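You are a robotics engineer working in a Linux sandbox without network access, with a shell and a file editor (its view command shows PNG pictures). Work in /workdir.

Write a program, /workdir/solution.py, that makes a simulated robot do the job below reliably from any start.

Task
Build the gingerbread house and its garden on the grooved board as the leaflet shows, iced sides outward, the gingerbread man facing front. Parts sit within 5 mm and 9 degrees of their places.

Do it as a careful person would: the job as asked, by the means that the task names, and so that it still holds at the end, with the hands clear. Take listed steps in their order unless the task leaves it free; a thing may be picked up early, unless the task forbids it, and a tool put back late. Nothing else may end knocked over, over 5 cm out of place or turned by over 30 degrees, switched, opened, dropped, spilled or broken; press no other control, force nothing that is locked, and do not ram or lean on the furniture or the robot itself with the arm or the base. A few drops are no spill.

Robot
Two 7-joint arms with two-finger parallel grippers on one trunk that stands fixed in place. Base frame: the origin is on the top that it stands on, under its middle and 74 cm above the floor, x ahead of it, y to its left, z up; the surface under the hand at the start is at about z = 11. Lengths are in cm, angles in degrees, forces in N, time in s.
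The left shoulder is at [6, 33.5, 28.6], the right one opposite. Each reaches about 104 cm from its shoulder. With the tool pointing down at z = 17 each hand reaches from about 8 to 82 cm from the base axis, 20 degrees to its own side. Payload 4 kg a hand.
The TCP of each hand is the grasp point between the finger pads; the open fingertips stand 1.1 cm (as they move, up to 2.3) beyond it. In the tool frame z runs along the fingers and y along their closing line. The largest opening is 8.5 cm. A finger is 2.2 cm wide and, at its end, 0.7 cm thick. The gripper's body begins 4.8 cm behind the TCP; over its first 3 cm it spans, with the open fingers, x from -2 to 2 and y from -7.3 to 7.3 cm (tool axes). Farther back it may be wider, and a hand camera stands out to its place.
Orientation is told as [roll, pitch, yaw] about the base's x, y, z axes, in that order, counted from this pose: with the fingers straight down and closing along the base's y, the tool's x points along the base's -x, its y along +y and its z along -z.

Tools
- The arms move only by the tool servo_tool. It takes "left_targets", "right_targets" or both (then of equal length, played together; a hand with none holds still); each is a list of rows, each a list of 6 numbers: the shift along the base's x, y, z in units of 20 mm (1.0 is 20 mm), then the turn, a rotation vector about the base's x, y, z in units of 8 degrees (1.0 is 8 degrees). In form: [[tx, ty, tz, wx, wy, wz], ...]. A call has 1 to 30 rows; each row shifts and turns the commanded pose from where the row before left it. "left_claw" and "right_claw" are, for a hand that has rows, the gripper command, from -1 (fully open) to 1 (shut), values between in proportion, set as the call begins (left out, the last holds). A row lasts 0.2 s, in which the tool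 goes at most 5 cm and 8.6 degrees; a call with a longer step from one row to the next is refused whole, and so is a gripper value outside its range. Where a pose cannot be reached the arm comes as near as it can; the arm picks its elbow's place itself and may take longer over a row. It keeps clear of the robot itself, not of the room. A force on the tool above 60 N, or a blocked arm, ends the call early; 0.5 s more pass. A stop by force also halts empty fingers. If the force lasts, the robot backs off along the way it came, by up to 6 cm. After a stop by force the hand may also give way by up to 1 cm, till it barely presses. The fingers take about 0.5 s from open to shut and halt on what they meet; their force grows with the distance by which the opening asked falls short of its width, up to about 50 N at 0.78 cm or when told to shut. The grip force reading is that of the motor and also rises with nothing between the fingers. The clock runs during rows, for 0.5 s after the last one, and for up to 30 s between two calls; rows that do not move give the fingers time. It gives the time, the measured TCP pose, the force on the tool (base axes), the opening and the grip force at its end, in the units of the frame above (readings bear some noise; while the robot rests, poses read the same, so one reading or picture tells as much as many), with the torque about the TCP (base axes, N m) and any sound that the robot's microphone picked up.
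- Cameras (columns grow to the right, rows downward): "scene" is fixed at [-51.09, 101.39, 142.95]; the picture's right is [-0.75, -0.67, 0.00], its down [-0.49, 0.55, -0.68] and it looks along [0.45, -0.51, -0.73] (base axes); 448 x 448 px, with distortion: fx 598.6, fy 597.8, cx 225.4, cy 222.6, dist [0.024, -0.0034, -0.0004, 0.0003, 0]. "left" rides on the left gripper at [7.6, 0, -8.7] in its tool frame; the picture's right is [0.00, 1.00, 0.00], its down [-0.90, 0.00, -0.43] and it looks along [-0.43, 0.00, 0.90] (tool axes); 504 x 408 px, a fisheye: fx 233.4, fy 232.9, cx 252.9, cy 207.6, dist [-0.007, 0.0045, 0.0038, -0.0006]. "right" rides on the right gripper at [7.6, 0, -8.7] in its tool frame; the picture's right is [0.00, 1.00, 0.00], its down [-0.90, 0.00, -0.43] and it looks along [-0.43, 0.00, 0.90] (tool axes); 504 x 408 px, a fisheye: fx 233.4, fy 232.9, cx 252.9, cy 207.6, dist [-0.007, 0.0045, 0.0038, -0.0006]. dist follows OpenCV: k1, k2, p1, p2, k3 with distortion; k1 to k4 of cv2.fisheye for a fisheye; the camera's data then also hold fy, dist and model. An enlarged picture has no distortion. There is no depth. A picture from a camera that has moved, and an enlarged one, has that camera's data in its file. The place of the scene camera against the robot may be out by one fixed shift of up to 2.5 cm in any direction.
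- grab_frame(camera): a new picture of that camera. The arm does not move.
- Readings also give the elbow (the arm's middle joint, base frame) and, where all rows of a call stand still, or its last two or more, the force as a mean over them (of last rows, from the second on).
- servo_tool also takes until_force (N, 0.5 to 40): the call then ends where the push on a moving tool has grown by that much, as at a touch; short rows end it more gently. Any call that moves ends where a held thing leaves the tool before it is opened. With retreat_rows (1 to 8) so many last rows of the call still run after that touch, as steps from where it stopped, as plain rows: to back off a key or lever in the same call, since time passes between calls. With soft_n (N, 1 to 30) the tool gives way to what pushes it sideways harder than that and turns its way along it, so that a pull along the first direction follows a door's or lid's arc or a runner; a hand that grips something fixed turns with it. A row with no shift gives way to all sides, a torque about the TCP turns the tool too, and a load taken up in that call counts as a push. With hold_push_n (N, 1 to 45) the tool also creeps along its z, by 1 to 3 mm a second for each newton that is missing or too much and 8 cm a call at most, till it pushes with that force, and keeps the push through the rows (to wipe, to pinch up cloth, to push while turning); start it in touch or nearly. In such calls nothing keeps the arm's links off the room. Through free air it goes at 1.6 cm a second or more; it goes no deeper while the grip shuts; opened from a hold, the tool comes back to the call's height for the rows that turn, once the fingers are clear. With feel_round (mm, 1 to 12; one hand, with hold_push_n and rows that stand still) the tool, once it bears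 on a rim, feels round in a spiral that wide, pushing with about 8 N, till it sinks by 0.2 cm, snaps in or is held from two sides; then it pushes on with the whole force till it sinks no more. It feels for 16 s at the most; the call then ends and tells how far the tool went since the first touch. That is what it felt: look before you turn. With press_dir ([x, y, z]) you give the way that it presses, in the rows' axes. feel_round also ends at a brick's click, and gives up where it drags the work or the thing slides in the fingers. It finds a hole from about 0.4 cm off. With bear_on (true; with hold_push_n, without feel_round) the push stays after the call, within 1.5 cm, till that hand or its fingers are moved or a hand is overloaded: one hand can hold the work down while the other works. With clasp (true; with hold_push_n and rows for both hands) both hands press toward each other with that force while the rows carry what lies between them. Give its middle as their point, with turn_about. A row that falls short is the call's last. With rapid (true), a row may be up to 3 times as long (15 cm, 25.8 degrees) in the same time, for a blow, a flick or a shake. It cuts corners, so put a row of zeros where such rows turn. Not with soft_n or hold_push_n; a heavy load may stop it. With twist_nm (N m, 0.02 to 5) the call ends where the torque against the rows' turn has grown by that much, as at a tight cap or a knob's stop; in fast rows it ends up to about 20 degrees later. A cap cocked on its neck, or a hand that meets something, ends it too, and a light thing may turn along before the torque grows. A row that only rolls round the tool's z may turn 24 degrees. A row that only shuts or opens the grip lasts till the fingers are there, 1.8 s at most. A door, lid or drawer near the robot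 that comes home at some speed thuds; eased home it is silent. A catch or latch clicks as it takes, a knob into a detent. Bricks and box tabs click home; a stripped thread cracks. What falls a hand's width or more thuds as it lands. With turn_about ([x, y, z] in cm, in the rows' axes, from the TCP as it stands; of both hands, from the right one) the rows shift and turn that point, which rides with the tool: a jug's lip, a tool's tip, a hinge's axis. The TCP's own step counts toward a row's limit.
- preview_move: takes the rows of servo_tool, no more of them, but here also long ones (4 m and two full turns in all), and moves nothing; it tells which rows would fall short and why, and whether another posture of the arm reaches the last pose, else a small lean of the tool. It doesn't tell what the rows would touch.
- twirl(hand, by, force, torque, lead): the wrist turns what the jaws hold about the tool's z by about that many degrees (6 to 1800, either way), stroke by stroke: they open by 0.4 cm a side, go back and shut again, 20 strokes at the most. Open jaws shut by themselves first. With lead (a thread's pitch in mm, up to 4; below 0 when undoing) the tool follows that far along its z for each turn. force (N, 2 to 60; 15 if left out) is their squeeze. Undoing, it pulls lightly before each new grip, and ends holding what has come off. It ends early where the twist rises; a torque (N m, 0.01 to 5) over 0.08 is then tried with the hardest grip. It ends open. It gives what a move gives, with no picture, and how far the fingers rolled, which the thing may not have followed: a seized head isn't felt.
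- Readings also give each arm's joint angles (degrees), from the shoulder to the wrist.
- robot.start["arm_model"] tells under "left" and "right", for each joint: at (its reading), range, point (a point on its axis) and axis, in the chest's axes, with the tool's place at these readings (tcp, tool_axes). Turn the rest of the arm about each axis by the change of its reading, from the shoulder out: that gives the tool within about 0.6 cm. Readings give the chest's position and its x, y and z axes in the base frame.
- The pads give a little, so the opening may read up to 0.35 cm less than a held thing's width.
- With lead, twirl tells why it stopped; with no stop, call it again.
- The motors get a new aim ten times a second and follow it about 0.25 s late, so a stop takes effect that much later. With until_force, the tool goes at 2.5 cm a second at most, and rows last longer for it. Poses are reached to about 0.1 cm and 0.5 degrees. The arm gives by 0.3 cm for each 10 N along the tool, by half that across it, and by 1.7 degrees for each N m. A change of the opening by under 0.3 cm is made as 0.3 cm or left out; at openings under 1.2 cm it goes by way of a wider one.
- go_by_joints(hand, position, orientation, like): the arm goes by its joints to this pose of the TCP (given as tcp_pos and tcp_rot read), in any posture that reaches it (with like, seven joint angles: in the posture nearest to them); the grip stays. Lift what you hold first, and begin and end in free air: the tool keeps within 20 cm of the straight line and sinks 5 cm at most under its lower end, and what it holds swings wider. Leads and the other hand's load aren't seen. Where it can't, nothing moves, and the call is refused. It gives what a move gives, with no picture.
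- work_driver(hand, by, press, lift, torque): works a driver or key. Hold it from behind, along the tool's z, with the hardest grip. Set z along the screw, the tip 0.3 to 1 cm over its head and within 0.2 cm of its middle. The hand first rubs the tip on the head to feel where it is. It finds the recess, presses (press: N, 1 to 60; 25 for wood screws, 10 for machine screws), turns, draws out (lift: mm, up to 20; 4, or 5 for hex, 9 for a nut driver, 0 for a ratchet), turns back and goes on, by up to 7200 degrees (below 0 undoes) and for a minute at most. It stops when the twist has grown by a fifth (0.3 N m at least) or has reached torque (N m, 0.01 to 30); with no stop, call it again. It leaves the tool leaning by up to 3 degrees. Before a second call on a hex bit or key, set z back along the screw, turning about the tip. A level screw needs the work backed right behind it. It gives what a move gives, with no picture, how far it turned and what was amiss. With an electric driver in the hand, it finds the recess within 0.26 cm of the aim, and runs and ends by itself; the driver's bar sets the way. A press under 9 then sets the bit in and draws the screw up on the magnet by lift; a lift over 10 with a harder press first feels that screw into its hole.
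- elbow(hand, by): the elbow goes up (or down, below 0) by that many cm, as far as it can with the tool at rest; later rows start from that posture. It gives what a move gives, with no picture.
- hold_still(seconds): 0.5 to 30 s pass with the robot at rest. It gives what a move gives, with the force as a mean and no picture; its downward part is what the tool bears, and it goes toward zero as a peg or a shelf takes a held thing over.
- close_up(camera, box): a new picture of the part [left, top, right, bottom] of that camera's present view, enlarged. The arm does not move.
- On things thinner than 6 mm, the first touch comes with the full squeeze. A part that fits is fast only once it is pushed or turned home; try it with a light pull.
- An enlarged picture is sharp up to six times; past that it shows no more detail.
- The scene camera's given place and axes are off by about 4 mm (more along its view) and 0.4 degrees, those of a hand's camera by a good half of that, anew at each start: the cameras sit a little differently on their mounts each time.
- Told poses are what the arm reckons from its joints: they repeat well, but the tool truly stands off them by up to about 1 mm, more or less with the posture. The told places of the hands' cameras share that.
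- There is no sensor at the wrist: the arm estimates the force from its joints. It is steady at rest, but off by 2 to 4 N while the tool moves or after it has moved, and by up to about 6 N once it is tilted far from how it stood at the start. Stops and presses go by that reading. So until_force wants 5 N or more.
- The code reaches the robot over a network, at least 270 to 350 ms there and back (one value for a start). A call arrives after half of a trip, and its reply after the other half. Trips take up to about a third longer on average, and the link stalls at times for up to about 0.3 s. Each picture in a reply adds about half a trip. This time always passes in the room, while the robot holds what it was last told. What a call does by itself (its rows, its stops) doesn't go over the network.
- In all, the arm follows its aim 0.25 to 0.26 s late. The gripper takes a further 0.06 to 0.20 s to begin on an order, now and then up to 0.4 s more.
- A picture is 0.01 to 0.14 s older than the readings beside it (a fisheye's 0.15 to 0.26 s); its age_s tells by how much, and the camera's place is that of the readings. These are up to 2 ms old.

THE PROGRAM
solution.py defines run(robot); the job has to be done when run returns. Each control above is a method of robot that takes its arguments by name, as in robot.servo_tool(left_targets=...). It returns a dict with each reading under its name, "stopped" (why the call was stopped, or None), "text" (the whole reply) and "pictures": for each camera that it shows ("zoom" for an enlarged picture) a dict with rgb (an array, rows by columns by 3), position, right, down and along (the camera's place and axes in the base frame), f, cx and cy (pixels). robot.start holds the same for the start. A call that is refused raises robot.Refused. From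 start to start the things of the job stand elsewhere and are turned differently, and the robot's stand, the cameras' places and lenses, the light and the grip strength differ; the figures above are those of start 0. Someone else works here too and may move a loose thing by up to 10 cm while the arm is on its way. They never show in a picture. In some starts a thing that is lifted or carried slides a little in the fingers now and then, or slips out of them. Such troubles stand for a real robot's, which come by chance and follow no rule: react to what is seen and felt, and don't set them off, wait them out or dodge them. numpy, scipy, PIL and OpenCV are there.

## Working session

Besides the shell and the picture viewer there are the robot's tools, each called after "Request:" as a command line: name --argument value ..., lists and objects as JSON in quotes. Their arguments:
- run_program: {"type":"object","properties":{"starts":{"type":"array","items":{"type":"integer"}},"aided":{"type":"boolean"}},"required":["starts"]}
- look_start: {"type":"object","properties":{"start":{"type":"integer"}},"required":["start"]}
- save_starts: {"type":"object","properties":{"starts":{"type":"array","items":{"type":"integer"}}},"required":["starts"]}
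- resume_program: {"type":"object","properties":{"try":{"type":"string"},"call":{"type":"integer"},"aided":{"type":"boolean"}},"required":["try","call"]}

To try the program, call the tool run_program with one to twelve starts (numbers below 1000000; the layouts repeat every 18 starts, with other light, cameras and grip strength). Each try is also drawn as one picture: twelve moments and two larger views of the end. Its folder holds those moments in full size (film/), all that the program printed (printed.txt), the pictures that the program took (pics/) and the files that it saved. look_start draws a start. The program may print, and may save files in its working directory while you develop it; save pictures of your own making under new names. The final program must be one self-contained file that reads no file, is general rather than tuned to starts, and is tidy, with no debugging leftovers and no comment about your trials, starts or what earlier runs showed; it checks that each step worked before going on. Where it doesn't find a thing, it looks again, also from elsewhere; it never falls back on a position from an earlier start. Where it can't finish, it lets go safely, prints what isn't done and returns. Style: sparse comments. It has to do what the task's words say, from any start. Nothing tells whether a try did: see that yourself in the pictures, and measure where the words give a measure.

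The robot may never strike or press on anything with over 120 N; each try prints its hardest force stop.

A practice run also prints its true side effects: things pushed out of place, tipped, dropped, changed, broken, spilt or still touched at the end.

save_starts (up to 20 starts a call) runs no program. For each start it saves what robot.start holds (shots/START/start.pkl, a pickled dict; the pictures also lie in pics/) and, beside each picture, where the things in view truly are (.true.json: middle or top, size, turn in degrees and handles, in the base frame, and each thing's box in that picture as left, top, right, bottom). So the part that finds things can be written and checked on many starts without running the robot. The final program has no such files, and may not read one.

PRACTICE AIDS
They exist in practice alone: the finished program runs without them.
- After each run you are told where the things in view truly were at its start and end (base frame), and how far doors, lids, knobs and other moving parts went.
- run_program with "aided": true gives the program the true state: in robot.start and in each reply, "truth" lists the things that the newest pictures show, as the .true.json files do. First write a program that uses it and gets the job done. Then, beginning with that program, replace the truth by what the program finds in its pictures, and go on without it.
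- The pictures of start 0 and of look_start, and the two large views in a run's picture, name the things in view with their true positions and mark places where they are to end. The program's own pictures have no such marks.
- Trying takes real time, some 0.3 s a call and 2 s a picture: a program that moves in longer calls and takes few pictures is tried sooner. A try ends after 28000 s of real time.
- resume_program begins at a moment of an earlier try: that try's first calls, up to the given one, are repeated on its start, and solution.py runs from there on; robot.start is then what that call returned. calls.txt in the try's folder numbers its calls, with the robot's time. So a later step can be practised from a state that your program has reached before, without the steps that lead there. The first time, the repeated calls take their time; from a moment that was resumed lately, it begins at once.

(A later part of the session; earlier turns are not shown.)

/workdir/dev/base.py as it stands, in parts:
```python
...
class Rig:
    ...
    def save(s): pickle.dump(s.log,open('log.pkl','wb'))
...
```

```bash
cd /workdir; for d in runs/00[7-9]* runs/01*; do echo $d; cat $d/printed.txt | cut -c1-220; done
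```

```text
runs/007_start0
4 1.3 stopped in row 3 (right hand): the arm was blocked (upper arm on something outside); the commanded pose is now the measured one [([44.11, 12.85, 33.13], [4.5, 19.5, -33.3, 81.7, 10.7, 81.6, 142.3]), ([41.77, -81.36
12 3.1 stopped in row 4 (right hand): the arm was blocked (hand on something outside); the commanded pose is now the measured one [([40.76, 14.9, 32.96], [0.8, 16.2, -33.9, 86.3, 7.1, 82.5, 145.0]), ([41.24, -78.65, 38.2
18
40 8.9 stopped in row 3 (right hand): the arm was blocked (hand on something outside); the commanded pose is now the measured one [([41.78, 20.6, 30.29], [-2.4, 12.7, -27.0, 94.5, 6.3, 74.7, 124.3]), ([40.01, -79.35, 37.
66 13.2 stopped in row 11 (right hand): the arm was blocked (hand on something outside); the commanded pose is now the measured one [([45.39, 13.34, 30.3], [16.0, 19.8, -14.3, 83.7, 4.4, 77.5, 37.7]), ([43.42, -77.9, 38.
87 16.6 stopped in row 6 (right hand): the arm was blocked (hand on something outside); the commanded pose is now the measured one [([43.75, 10.67, 28.68], [24.2, 19.4, -7.9, 86.8, 1.8, 74.0, -2.6]), ([42.55, -77.43, 38.
101.01547360420227 1798450492.4074137 1798450593.4228907
runs/007_start1
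3 1.1 None [([42.56, 45.94, 38.05], [-1.2, 10.1, 23.1, 82.4, -3.9, 88.3, -155.9]), ([37.6, -0.93, 38.0], [43.5, 18.8, -2.7, 70.2, 0.9, 90.9, 134.0])]
8 3.0 None [([33.01, 47.46, 37.98], [-2.4, 6.7, 24.4, 87.6, 2.8, 96.9, -152.9]), ([32.96, -19.5, 38.0], [23.5, 6.2, 2.0, 87.7, -4.7, 97.1, 158.5])]
14
38 12.4 None [([35.97, 56.44, 30.03], [-22.7, 10.7, 19.0, 96.2, -3.8, 73.6, 132.5]), ([35.93, -14.56, 30.03], [32.7, 6.9, 1.3, 100.4, 0.0, 72.6, 58.8])]
53 16.3 None [([39.97, 48.37, 30.1], [-4.4, 9.8, 23.9, 97.4, -3.9, 73.6, 28.8]), ([39.94, -6.52, 30.05], [47.8, 17.6, 13.9, 86.8, -4.3, 76.4, -33.9])]
68 20.4 None [([35.96, 42.32, 26.12], [8.1, 3.6, 27.2, 112.2, -1.6, 64.5, -70.6]), ([35.99, -0.48, 26.11], [68.3, 21.9, 30.2, 90.4, -11.3, 71.0, -126.4])]
78.4530725479126 1798450525.9531276 1798450604.406204
runs/007_start14
4 1.3 None [([37.47, -3.13, 38.02], [37.2, 24.4, -20.1, 63.4, 8.2, 93.3, 124.8]), ([39.82, -46.16, 38.02], [20.0, 7.5, 48.7, 87.2, -5.6, 87.7, -151.4])]
9 3.3 None [([32.93, 19.51, 37.98], [8.4, 7.0, -15.6, 87.1, -2.9, 97.1, 156.0]), ([32.94, -47.46, 38.05], [18.5, 7.6, 49.4, 88.3, 0.5, 96.7, -148.8])]
15
40 12.6 None [([35.99, 31.41, 30.06], [-2.0, 0.3, -4.7, 107.5, 0.0, 72.2, 87.0]), ([36.0, -39.55, 30.08], [49.2, -0.6, 62.5, 108.1, 0.4, 72.3, 103.1])]
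54 16.6 None [([39.96, 23.3, 30.03], [9.8, 7.5, -6.7, 99.7, 0.9, 72.9, -17.0]), ([39.91, -31.5, 30.09], [63.5, 9.2, 71.0, 103.6, -8.8, 73.6, 9.6])]
70 20.9 None [([35.93, 17.29, 26.08], [24.3, 7.4, -3.6, 107.6, 0.5, 65.1, -118.2]), ([35.93, -25.45, 26.12], [88.9, 22.2, 99.1, 113.8, -23.2, 71.5, -71.4])]
81.30588579177856 1798450492.9722955 1798450574.2781847
runs/007_start15
4 1.3 None [([46.08, 28.87, 38.02], [-39.3, 25.5, -72.3, 78.0, 24.5, 93.3, 150.3]), ([44.44, -11.55, 38.02], [8.1, 20.1, -32.3, 71.6, 10.8, 91.0, 141.8])]
9 3.1 None [([32.97, 19.48, 38.02], [-33.0, 18.8, -75.5, 86.1, 10.5, 97.9, 137.5]), ([32.96, -19.55, 38.02], [-5.4, 8.0, -32.0, 86.9, -0.9, 96.8, 153.7])]
14
24 7.4 None [([36.05, 51.55, 29.91], [-75.7, 13.2, -53.5, 98.9, 11.0, 73.6, 109.8]), ([36.03, -19.5, 29.91], [0.4, 5.4, -26.0, 103.0, 2.7, 72.2, 63.1])]
41 11.4 None [([39.95, 43.46, 29.92], [-49.6, 10.8, -38.4, 98.6, 7.0, 73.3, 9.5]), ([39.95, -11.49, 29.94], [18.8, 14.9, -17.1, 91.4, 4.2, 74.7, -36.5])]
55 15.4 None [([36.02, 37.44, 25.98], [-36.5, 3.9, -29.2, 112.5, 2.0, 63.9, -83.7]), ([35.94, -5.49, 25.89], [39.1, 16.1, -4.2, 96.8, 1.2, 66.9, -133.3])]
67.52444529533386 1798450492.1422956 1798450559.6667438
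runs/007_start6
4 1.3 None [([54.34, 2.78, 37.99], [26.2, 40.0, -17.8, 36.4, 11.8, 104.4, 143.0]), ([46.87, -56.25, 38.03], [-10.5, 23.0, 32.2, 66.6, -12.1, 93.6, -140.1])]
10 3.6 None [([32.95, 19.53, 38.03], [3.7, 7.2, -21.0, 87.0, -2.3, 96.9, 155.2]), ([32.92, -47.53, 37.95], [2.9, 6.8, 30.9, 87.9, 2.1, 96.7, -151.8])]
16
41 13.2 None [([35.95, 36.68, 30.07], [-11.9, 0.4, -5.0, 107.4, 0.3, 72.0, 96.8]), ([35.97, -34.61, 30.03], [22.4, -0.9, 25.5, 108.7, 0.5, 71.8, 93.0])]
56 17.4 None [([39.97, 28.61, 30.14], [0.1, 6.2, -8.1, 101.2, 1.1, 72.9, -8.6]), ([39.89, -26.56, 30.07], [34.2, 6.0, 26.3, 102.0, -2.6, 72.7, -7.4])]
71 21.6 None [([35.96, 22.57, 26.12], [12.5, 4.7, -7.0, 110.6, 0.7, 64.7, -109.9]), ([35.93, -20.58, 26.08], [45.6, 5.5, 25.6, 110.2, -2.5, 65.2, -109.0])]
82.43720245361328 1798450493.0313964 1798450575.468601
runs/007_start7
3 1.2 None [([45.31, -7.73, 38.0], [49.1, 38.1, 9.1, 38.5, -5.7, 103.6, 136.7]), ([39.85, -59.46, 37.99], [-25.4, 15.8, 18.1, 74.9, -4.8, 89.9, -137.2])]
10 3.5 None [([32.93, 19.56, 38.01], [32.7, 5.8, 12.7, 88.1, -5.7, 97.1, 160.1]), ([33.0, -47.45, 38.05], [-11.9, 6.5, 13.3, 87.4, 3.8, 97.0, -154.7])]
16
41 12.9 None [([36.02, 31.35, 30.05], [22.4, -0.4, 19.7, 108.3, -0.1, 72.0, 87.1]), ([36.01, -39.56, 30.04], [-0.3, 0.6, 12.4, 107.3, -0.1, 71.9, 102.8])]
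56 17.1 None [([39.96, 23.35, 30.11], [30.1, 7.0, 16.5, 100.4, -2.1, 72.9, -13.2]), ([39.9, -31.49, 30.04], [9.7, 5.4, 8.2, 102.1, -0.7, 72.8, -1.3])]
71 21.1 None [([35.95, 17.31, 26.07], [47.5, 7.2, 22.6, 108.2, -2.9, 65.2, -113.9]), ([36.02, -25.44, 26.12], [20.3, 3.4, 6.8, 112.1, -0.4, 64.7, -103.6])]
83.03234815597534 1798450527.5773711 1798450610.6097221
runs/01*cat: 'runs/01*/printed.txt': No such file or directory
```

```bash
cd /workdir; ls; ls dev runs; cat dev/base.py; cat dev/lg.py; cat dev/rect.py; cat dev/kin.py
```

```text
dev
pics
runs
shots
solution.py
start0
dev:
a.png
b.png
base.py
c.png
kin.py
lg.py
m_left0.png
m_left1.png
m_right0.png
m_right1.png
m_scene0.png
m_scene1.png
mont.py
rect.py
survey.py
t1.py
t2.py
t3.py
x1.py
x2.py
x3.py
x4.py

runs:
002_start1
003_start11
004_start11
005_start11
006_start11
007_start0
007_start1
007_start14
007_start15
007_start6
007_start7
import numpy as np, time, cv2, pickle
from scipy.spatial.transform import Rotation as Rot
R0=np.diag([-1.,1,-1])
CAMP=np.array([7.6,0,-8.7])
def rpyR(rpy): return Rot.from_euler('xyz',rpy,degrees=True).as_matrix()@R0
def project(pic,P):
    P=np.atleast_2d(np.asarray(P,float))-pic['position']
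    x,y,z=P@pic['right'],P@pic['down'],P@pic['along']
    m=pic.get('model'); fy=pic.get('fy',pic['f'])
    if m=='fisheye':
        r=np.hypot(x,y)+1e-12; th=np.arctan2(r,z); k=pic['dist']
        d=th*(1+k[0]*th**2+k[1]*th**4+k[2]*th**6+k[3]*th**8)
        a,b=x/r*d,y/r*d
    else:
        a,b=x/z,y/z
        if m=='radial':
            k=pic['dist']; r2=a*a+b*b; g=1+k[0]*r2+k[1]*r2*r2+k[4]*r2**3
            a,b=a*g+2*k[2]*a*b+k[3]*(r2+2*a*a),b*g+k[2]*(r2+2*b*b)+2*k[3]*a*b
    return np.stack([pic['f']*a+pic['cx'],fy*b+pic['cy']],-1)
class Rig:
    def __init__(s,robot):
        s.r=robot; s.s=robot.start; s.n=0; s.log=[]
        s.cmd={h:(np.array(s.s[h+'_tcp_pos']),rpyR(s.s[h+'_tcp_rot'])) for h in('left','right')}
        s.cam={h:dict(robot.start['pictures'][h]) for h in ('left','right','scene')} if 'scene' in robot.start.get('pictures',{}) else {}
    def pose(s,h): return np.array(s.s[h+'_tcp_pos']),rpyR(s.s[h+'_tcp_rot'])
    def move(s,h,p,R=None,step=4,claw=None,fresh=False,**kw):
        p0,Ra=s.pose(h) if fresh else s.cmd[h]
        if R is None: R=Ra
        R=np.asarray(R,float)
        if R.shape==(3,): R=rpyR(R)
        d=np.array(p,float)-p0; w=np.degrees(Rot.from_matrix(R@Ra.T).as_rotvec())
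        n=int(max(np.linalg.norm(d)/step,np.linalg.norm(w)/(2*step)))+1
        rows=[[float(v) for v in list(d/2/n)+list(w/8/n)]]*n
        if claw is not None: kw[h+'_claw']=claw
        while rows:
            s.s=s.r.servo_tool(**{h+'_targets':rows[:30]},**kw); rows=rows[30:]
            if s.s['stopped']: break
        s.cmd[h]=(np.array(p,float),R)
        q,Q=s.pose(h)
        print(f"t={s.s['time_s']} {h} -> {np.round(p,2)} err {np.round(q-p,2)} rot {np.round(np.degrees(Rot.from_matrix(Q@R.T).as_rotvec()),1)} F {s.s[h+'_wrist_force']} M {s.s[h+'_moment']} open {s.s[h+'_opening']} g {s.s[h+'_gripper_force']} J {s.s[h+'_joint angles']} stop {s.s['stopped']}")
        if s.s['stopped']: print(s.s['text']); s.cmd[h]=(q,Q)
        return s.s
    def claw(s,h,opening,n=3):
        c=float(np.clip(1-2*opening/8.5,-1,1))
        s.s=s.r.servo_tool(**{h+'_targets':[[0]*6]*n,h+'_claw':c})
        print(f"t={s.s['time_s']} {h} claw {opening} -> {s.s[h+'_opening']} g {s.s[h+'_gripper_force']} pos {s.s[h+'_tcp_pos']} F {s.s[h+'_wrist_force']}")
    def camto(s,h,c,rpy):
        R=rpyR(rpy); return s.move(h,np.array(c)-R@CAMP,R)
    def keep(s,tag,pic,r):
        s.log.append(dict(tag=tag,pic=pic,truth=r.get('truth'),state={k:v for k,v in s.s.items() if k not in('pictures','text','truth','arm_model')}))
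        return pic
    def grab(s,h,tag=''):
        r=s.r.grab_frame(camera=h); s.cam[h]=r['pictures'][h]; return s.keep(tag,s.cam[h],r)
    def zoom(s,h,P,half,tag=''):
        u,v=project(s.cam[h],P)[0]
        H,W=s.cam[h]['rgb'].shape[:2]
        u=np.clip(u,half,W-half); v=np.clip(v,half,H-half)
        r=s.r.close_up(camera=h,box=[int(u-half),int(v-half),int(u+half),int(v+half)])
        return s.keep(tag,r['pictures']['zoom'],r)
    def save(s): pickle.dump(s.log,open('log.pkl','wb'))
    def joints(s,h,p,rpy,like=None):
        kw={} if like is None else dict(like=like)
        s.s=s.r.go_by_joints(hand=h,position=[float(v) for v in p],orientation=[float(v) for v in rpy],**kw)
        s.cmd[h]=(np.array(p,float),rpyR(rpy)); print(s.s['text'].replace('\n',' | '))
import sys,pickle,cv2,numpy as np
def mont(ims,cols,labels=None):
    H=max(i.shape[0] for i in ims); W=max(i.shape[1] for i in ims)
    rows=(len(ims)+cols-1)//cols
    m=np.zeros((rows*H,cols*W,3),np.uint8)
    for k,i in enumerate(ims):
        r,c=divmod(k,cols); m[r*H:r*H+i.shape[0],c*W:c*W+i.shape[1]]=i
        if labels: cv2.putText(m,str(labels[k]),(c*W+3,r*H+14),0,0.5,(0,0,255),1)
    return m
def save(f,m): cv2.imwrite(f,np.ascontiguousarray(m[...,::-1]))
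if __name__=='__main__':
    L=pickle.load(open(sys.argv[1]+'/log.pkl','rb'))
    if len(sys.argv)==2:
        for i,e in enumerate(L): print(i,e['tag'],e['pic']['rgb'].shape,e['pic']['f'])
    else:
        idx=eval(sys.argv[3]); rot=len(sys.argv)>5
        save(sys.argv[2],mont([L[i]['pic']['rgb'][::-1,::-1] if rot else L[i]['pic']['rgb'] for i in idx],int(sys.argv[4]),[f"{i} {L[i]['tag']}" for i in idx]))
import sys; sys.path.insert(0,'/workdir/dev')
from base import *
from lg import *
def rectify(pic,O,U,V,ur,vr,s=40,grid=True):
    us=np.arange(ur[0],ur[1],1/s); vs=np.arange(vr[1],vr[0],-1/s)
    uu,vv=np.meshgrid(us,vs)
    P=np.array(O,float)+uu.reshape(-1,1)*np.array(U,float)+vv.reshape(-1,1)*np.array(V,float)
    q=project(pic,P).astype(np.float32).reshape(len(vs),len(us),2)
    im=cv2.remap(pic['rgb'],q[...,0],q[...,1],cv2.INTER_CUBIC)
    if grid:
        ov=im.copy()
        for u in range(int(np.ceil(ur[0])),int(np.floor(ur[1]))+1):
            x=int(round((u-ur[0])*s)); cv2.line(ov,(x,0),(x,im.shape[0]),(0,0,255),1); cv2.putText(im,str(u),(x+2,im.shape[0]-4),0,0.4,(0,0,255),1)
        for v in range(int(np.ceil(vr[0])),int(np.floor(vr[1]))+1):
            y=int(round((vr[1]-v)*s)); cv2.line(ov,(0,y),(im.shape[1],y),(0,0,255),1); cv2.putText(im,str(v),(2,y-2),0,0.4,(0,0,255),1)
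        im=cv2.addWeighted(im,0.7,ov,0.3,0)
    return im
import numpy as np, pickle, re, sys
from scipy.spatial.transform import Rotation as Rot
np.set_printoptions(precision=2,suppress=True,linewidth=160)
def zero(m,chest):
    q=np.radians(m['at']); P=np.array(m['point']); A=np.array(m['axis']); A/=np.linalg.norm(A,axis=1)[:,None]
    tcp=np.array(m['tcp']); T=np.array(m['tool_axes'])
    for i in range(7):
        R=Rot.from_rotvec(-A[i]*q[i]).as_matrix()
        P[i+1:]=(P[i+1:]-P[i])@R.T+P[i]; A[i+1:]=A[i+1:]@R.T; tcp=(tcp-P[i])@R.T+P[i]; T=T@R.T
    return P+chest,A,tcp+chest,T
if __name__=='__main__':
  for st in (0,11):
    s=pickle.load(open(f'shots/{st}/start.pkl','rb'))
    for h in('left','right'):
        P,A,t,T=zero(s['arm_model'][h],np.array(s['chest position'])); print(h); print(np.hstack([P,A])); print(t,T.ravel())
```

View /workdir/start0/pics/000_scene.png

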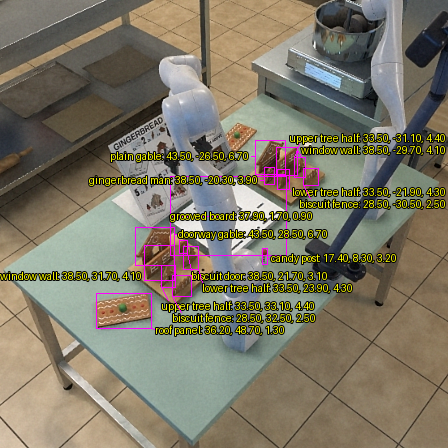

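```bash
cd /workdir; cat dev/x4.py; python3 dev/lg.py runs/007_start1; python3 dev/lg.py runs/007_start1 dev/a.png "list(range(8))" 4; ls shots/0 shots/0/pics; python3 dev/kin.py
```

```text
def run(robot):
    g=Rig(robot); t0=time.time()
    T={t['name']:t for t in robot.start['truth']}
    S={'left':np.array([6,33.5]),'right':np.array([6,-33.5])}
    yaw={}
    for h in S:
        d=np.array(g.s[h+'_tcp_pos'][:2])-S[h]; az=np.degrees(np.arctan2(d[1],d[0])); j7=g.s[h+'_joint angles'][6]
        tau=-j7 if h=='left' else j7
        yaw[h]=360*round((tau+az+180)/360)
    st={h:np.array(list(g.s[h+'_tcp_pos'])+[0,yaw[h]]) for h in S}
    def both(**to):
        n=max(int(max(np.linalg.norm((np.array(v)-st[h])[:3])/4.8,np.linalg.norm((np.array(v)-st[h])[3:])/8.2))+1 for h,v in to.items())
        rows={}
        for h,v in to.items():
            ps=[st[h]+(np.array(v)-st[h])*k/n for k in range(n+1)]
            Rs=[Rot.from_euler('xyz',[0,p[3],p[4]],degrees=True) for p in ps]
            rows[h]=[[float(x) for x in list((ps[k+1]-ps[k])[:3]/2)+list(np.degrees((Rs[k+1]*Rs[k].inv()).as_rotvec())/8)] for k in range(n)]
            st[h]=np.array(v,float)
        for k in range(0,n,30): g.s=robot.servo_tool(**{h+'_targets':r[k:k+30] for h,r in rows.items()})
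        print(round(time.time()-t0),g.s['time_s'],g.s['stopped'],[(g.s[h+'_tcp_pos'],g.s[h+'_joint angles']) for h in to])
    try:
        b=T['grooved board']['centre']; gl=T['doorway gable']['centre']; gr=T['plain gable']['centre']
        both(**{h:[*st[h][:2],max(38,st[h][2]+3),0,yaw[h]] for h in S})
        side={h:(1 if yaw[h]==0 else -1) for h in S}
        both(left=[33,33.5-14*side['left'],38,12,yaw['left']],right=[33,-33.5-14*side['right'],38,12,yaw['right']])
        for h in S: g.grab(h,'v1'+h)
        print(round(time.time()-t0))
        both(left=[36,gl[1]+8,30,0,90],right=[36,gr[1]-8,30,0,270])
        for h in S: g.grab(h,'v2'+h)
        both(left=[40,gl[1],30,0,180],right=[40,gr[1],30,0,180])
        for h in S: g.grab(h,'v3'+h)
        both(left=[36,gl[1]-6,26,0,270],right=[36,gr[1]+6,26,0,90])
        for h in S: g.grab(h,'v4'+h)
        g.zoom('left',[gl[0]-7,gl[1],1.6],120,'v4zl'); g.zoom('right',[gr[0]-7,gr[1],1.6],120,'v4zr')
        print(time.time()-t0,t0,time.time())
    finally: g.save()
0 v1left (408, 504, 3) 233.4
1 v1right (408, 504, 3) 233.4
2 v2left (408, 504, 3) 233.4
3 v2right (408, 504, 3) 233.4
4 v3left (408, 504, 3) 233.4
5 v3right (408, 504, 3) 233.4
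6 v4left (408, 504, 3) 233.4
7 v4right (408, 504, 3) 233.4
8 v4zl (504, 504, 3) 304.3
9 v4zr (504, 504, 3) 304.3
shots/0:
pics
start.pkl

shots/0/pics:
000_left.json
000_left.png
000_left.true.json
000_right.json
000_right.png
000_right.true.json
000_scene.json
000_scene.png
000_scene.true.json
left
[[  5.99  33.02  15.75   0.     0.    -1.  ]
 [  6.    33.55  28.59   0.     1.     0.  ]
 [  5.99  34.19  49.62   0.    -0.     1.  ]
 [  5.99  33.55  70.66   0.     1.     0.  ]
 [  5.99  32.92  91.51   0.    -0.     1.  ]
 [  6.    32.89 102.1    0.     1.     0.  ]
 [  6.    32.88 118.84   0.    -0.     1.  ]]
[  5.99  32.88 133.05] [-1.  0.  0. -0. -1. -0.  0. -0.  1.]
right
[[  5.99 -32.98  15.74   0.    -0.     1.  ]
 [  5.99 -33.52  28.58  -0.     1.     0.  ]
 [  5.98 -34.16  49.62   0.     0.    -1.  ]
 [  5.99 -33.52  70.65   0.     1.     0.  ]
 [  5.99 -32.88  91.5   -0.     0.    -1.  ]
 [  5.98 -32.87 102.09   0.     1.     0.  ]
 [  5.98 -32.85 118.84   0.     0.    -1.  ]]
[  5.99 -32.85 133.04] [-1. -0. -0.  0. -1. -0. -0. -0.  1.]
left
[[  6.    32.99  15.73   0.     0.    -1.  ]
 [  6.    33.52  28.56   0.     1.     0.  ]
 [  5.99  34.16  49.6   -0.    -0.     1.  ]
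 [  5.99  33.53  70.64  -0.     1.     0.  ]
 [  5.98  32.89  91.48  -0.    -0.     1.  ]
 [  5.99  32.87 102.07  -0.     1.     0.  ]
 [  5.98  32.85 118.82   0.    -0.     1.  ]]
[  5.99  32.84 133.02] [-1. -0.  0.  0. -1. -0.  0. -0.  1.]
right
[[  6.   -33.01  15.73   0.     0.     1.  ]
 [  6.   -33.54  28.56   0.     1.     0.  ]
 [  6.   -34.19  49.61   0.     0.    -1.  ]
 [  6.   -33.55  70.64   0.     1.     0.  ]
 [  6.   -32.91  91.47   0.    -0.    -1.  ]
 [  5.99 -32.9  102.07   0.     1.     0.  ]
 [  6.   -32.88 118.82  -0.     0.    -1.  ]]
[  6.01 -32.88 133.02] [-1.  0.  0. -0. -1. -0.  0. -0.  1.]
```

View /workdir/dev/a.png

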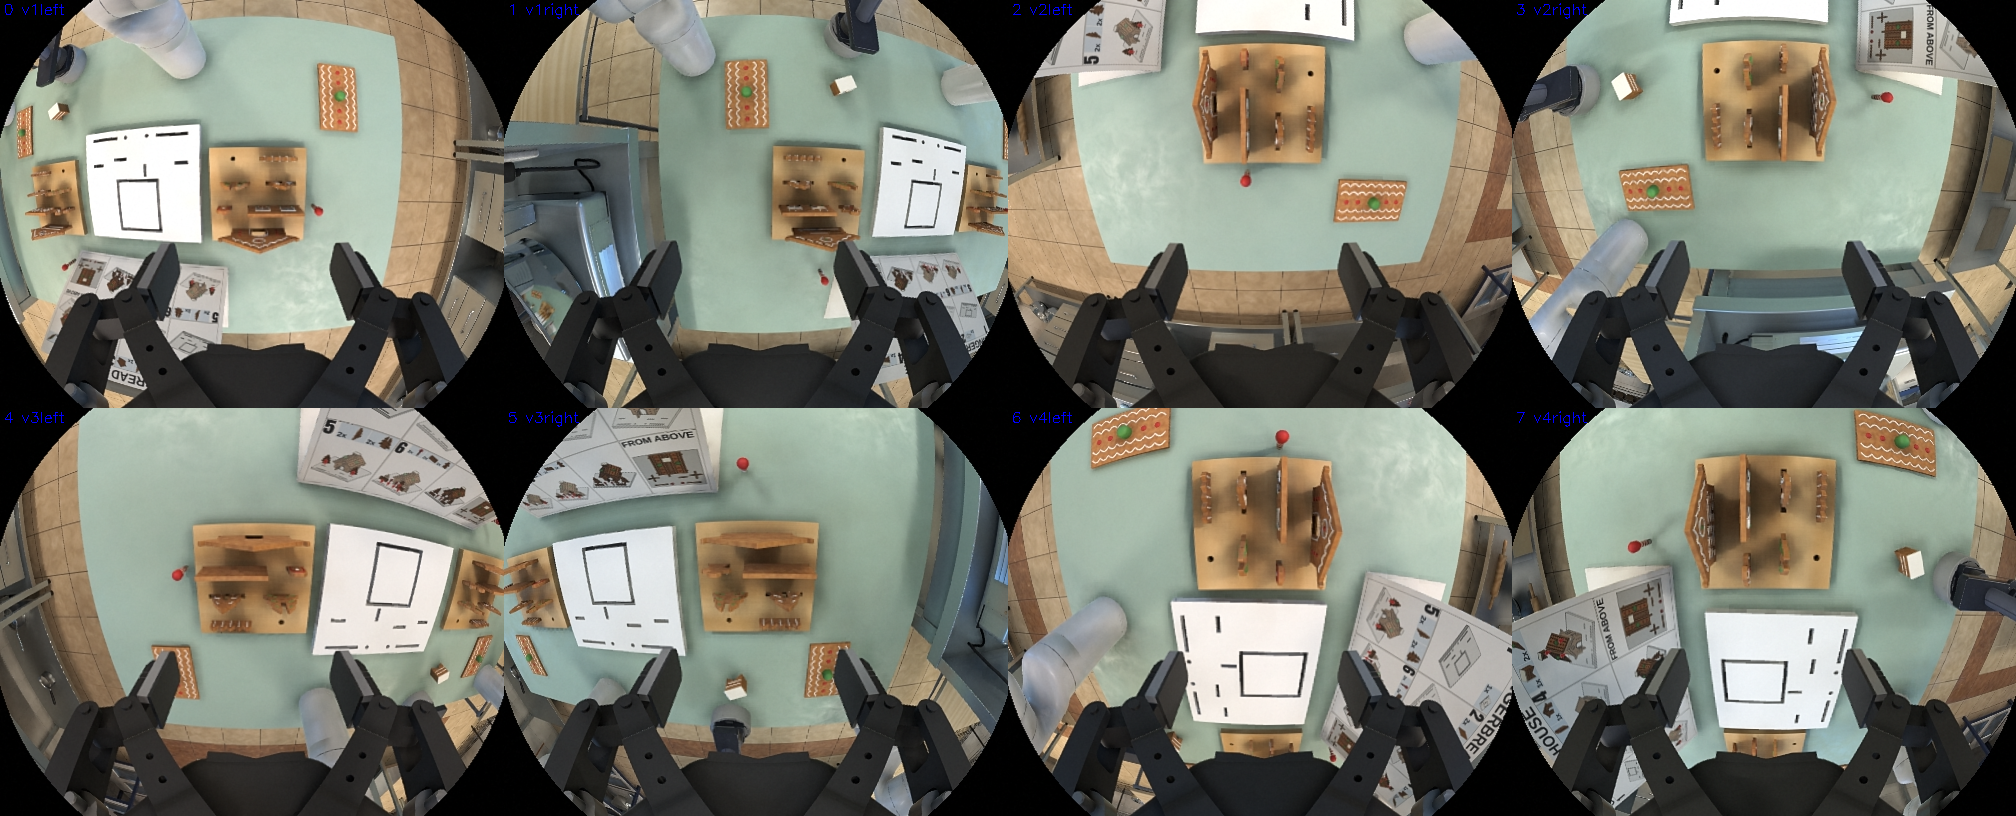

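```bash
cd /workdir; python3 dev/lg.py runs/004_start11 | head -50; python3 dev/lg.py runs/004_start11 dev/a.png "[1,2,3,4,5,6]" 3
```

```text
0 leaf (408, 504, 3) 233.4
1 leaf (504, 504, 3) 1024.6
2 leaf (504, 504, 3) 1277.1
3 leaf (504, 504, 3) 1352.9
4 leaf (504, 504, 3) 1229.0
5 leaf (504, 504, 3) 1003.2
6 leaf (504, 504, 3) 975.3
7 leaf (504, 504, 3) 1240.6
8 leaf (504, 504, 3) 1312.0
9 leaf (504, 504, 3) 1188.9
10 leaf (504, 504, 3) 952.9
11 board (408, 504, 3) 233.4
12 board (504, 504, 3) 374.8
13 board (504, 504, 3) 822.2
14 board (504, 504, 3) 824.5
15 board (504, 504, 3) 820.8
16 board (504, 504, 3) 822.2
17 board2 (408, 504, 3) 233.4
18 board2 (504, 504, 3) 227.7
19 rack (408, 504, 3) 233.4
20 rack (504, 504, 3) 761.2
21 rack (504, 504, 3) 1204.6
22 rack (504, 504, 3) 1240.6
23 rack (504, 504, 3) 1182.7
24 rack (504, 504, 3) 1175.1
25 rack (504, 504, 3) 1021.1
26 racktop (408, 504, 3) 233.4
27 racktop (504, 504, 3) 374.2
28 roof (408, 504, 3) 233.4
29 roof (504, 504, 3) 584.1
30 rack (408, 504, 3) 233.4
31 rack (504, 504, 3) 761.8
32 rack (504, 504, 3) 1217.5
33 rack (504, 504, 3) 1239.0
34 rack (504, 504, 3) 1181.2
35 rack (504, 504, 3) 1167.6
36 rack (504, 504, 3) 1017.7
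37 racktop (408, 504, 3) 233.4
38 racktop (504, 504, 3) 374.0
39 near (408, 504, 3) 233.4
40 near (504, 504, 3) 852.2
```

View /workdir/dev/a.png

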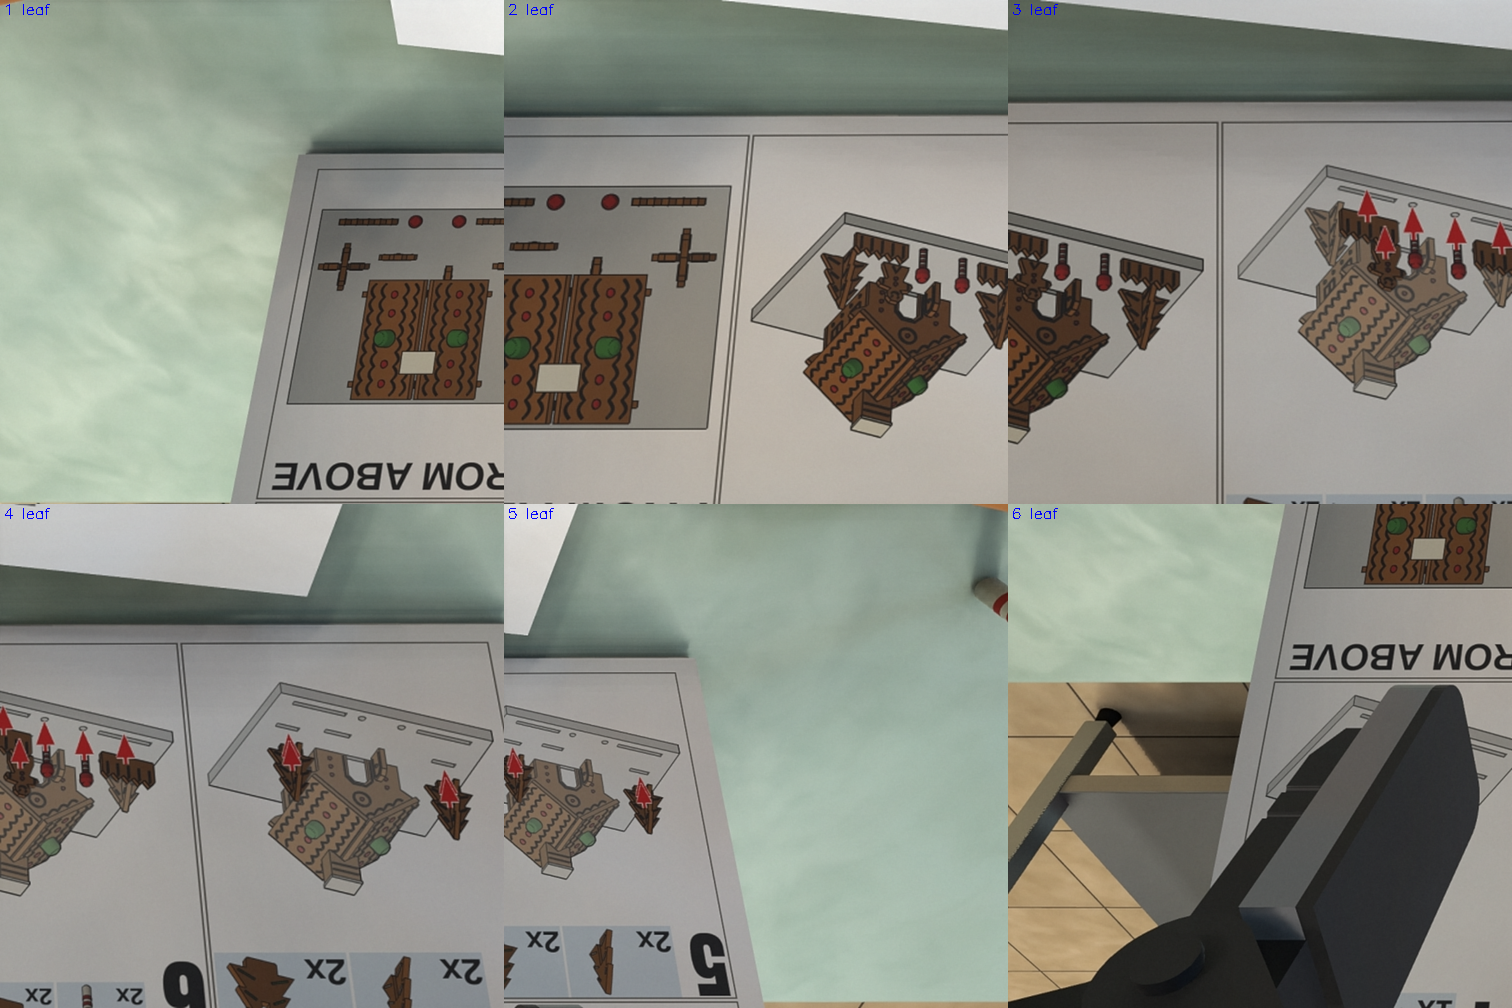

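```bash
cd /workdir; cat > dev/t4.py <<'E'
import sys; sys.path.insert(0,'/workdir/dev')
from base import *
from lg import *
L=pickle.load(open('runs/004_start11/log.pkl','rb'))
p1,p2=L[1]['pic'],L[2]['pic']
def n(p,u,v): return [(u-p['cx'])/p['f'],(v-p['cy'])/p['f']]
print(p1['along'],p2['along'],p1['cx'],p2['cx'])
# corners: picture is upside-down: top = front of board (v=-12.5); left = u=+14.5
src=np.float32([n(p1,322.5,209.3),n(p1,287.3,403.5),n(p2,731-504,185.5),n(p2,707.5-504,428.3)])
dst=np.float32([[14.5,-12.5],[14.5,12.5],[-14.5,-12.5],[-14.5,12.5]])
H=cv2.getPerspectiveTransform(dst,src)
s=40
us=np.arange(-15,15,1/s); vs=np.arange(13,-13,-1/s); uu,vv=np.meshgrid(us,vs)
q=cv2.perspectiveTransform(np.stack([uu,vv],-1).reshape(-1,1,2).astype(np.float32),H).reshape(len(vs),len(us),2)
ims=[cv2.remap(p['rgb'],q[...,0]*p['f']+p['cx'],q[...,1]*p['f']+p['cy'],cv2.INTER_CUBIC) for p in(p1,p2)]
im=np.where((uu>0)[...,None]&(ims[0].sum(2,keepdims=True)>0),ims[0],ims[1])
im=np.clip(im*1.6,0,255).astype(np.uint8)
ov=im.copy()
for u in range(-14,15):
    x=int((u+15)*s); cv2.line(ov,(x,0),(x,2000),(0,0,255),1); cv2.putText(im,str(u),(x+2,im.shape[0]-4),0,0.4,(0,0,255),1)
for v in range(-12,13):
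    y=int((13-v)*s); cv2.line(ov,(0,y),(2000,y),(0,0,255),1); cv2.putText(im,str(v),(2,y-2),0,0.4,(0,0,255),1)
save('dev/a.png',cv2.addWeighted(im,0.75,ov,0.25,0))
E
python3 dev/t4.py
```

```text
[ 0.6474 -0.0043 -0.7621] [ 0.6474 -0.0043 -0.7621] 826.0 563.8
```

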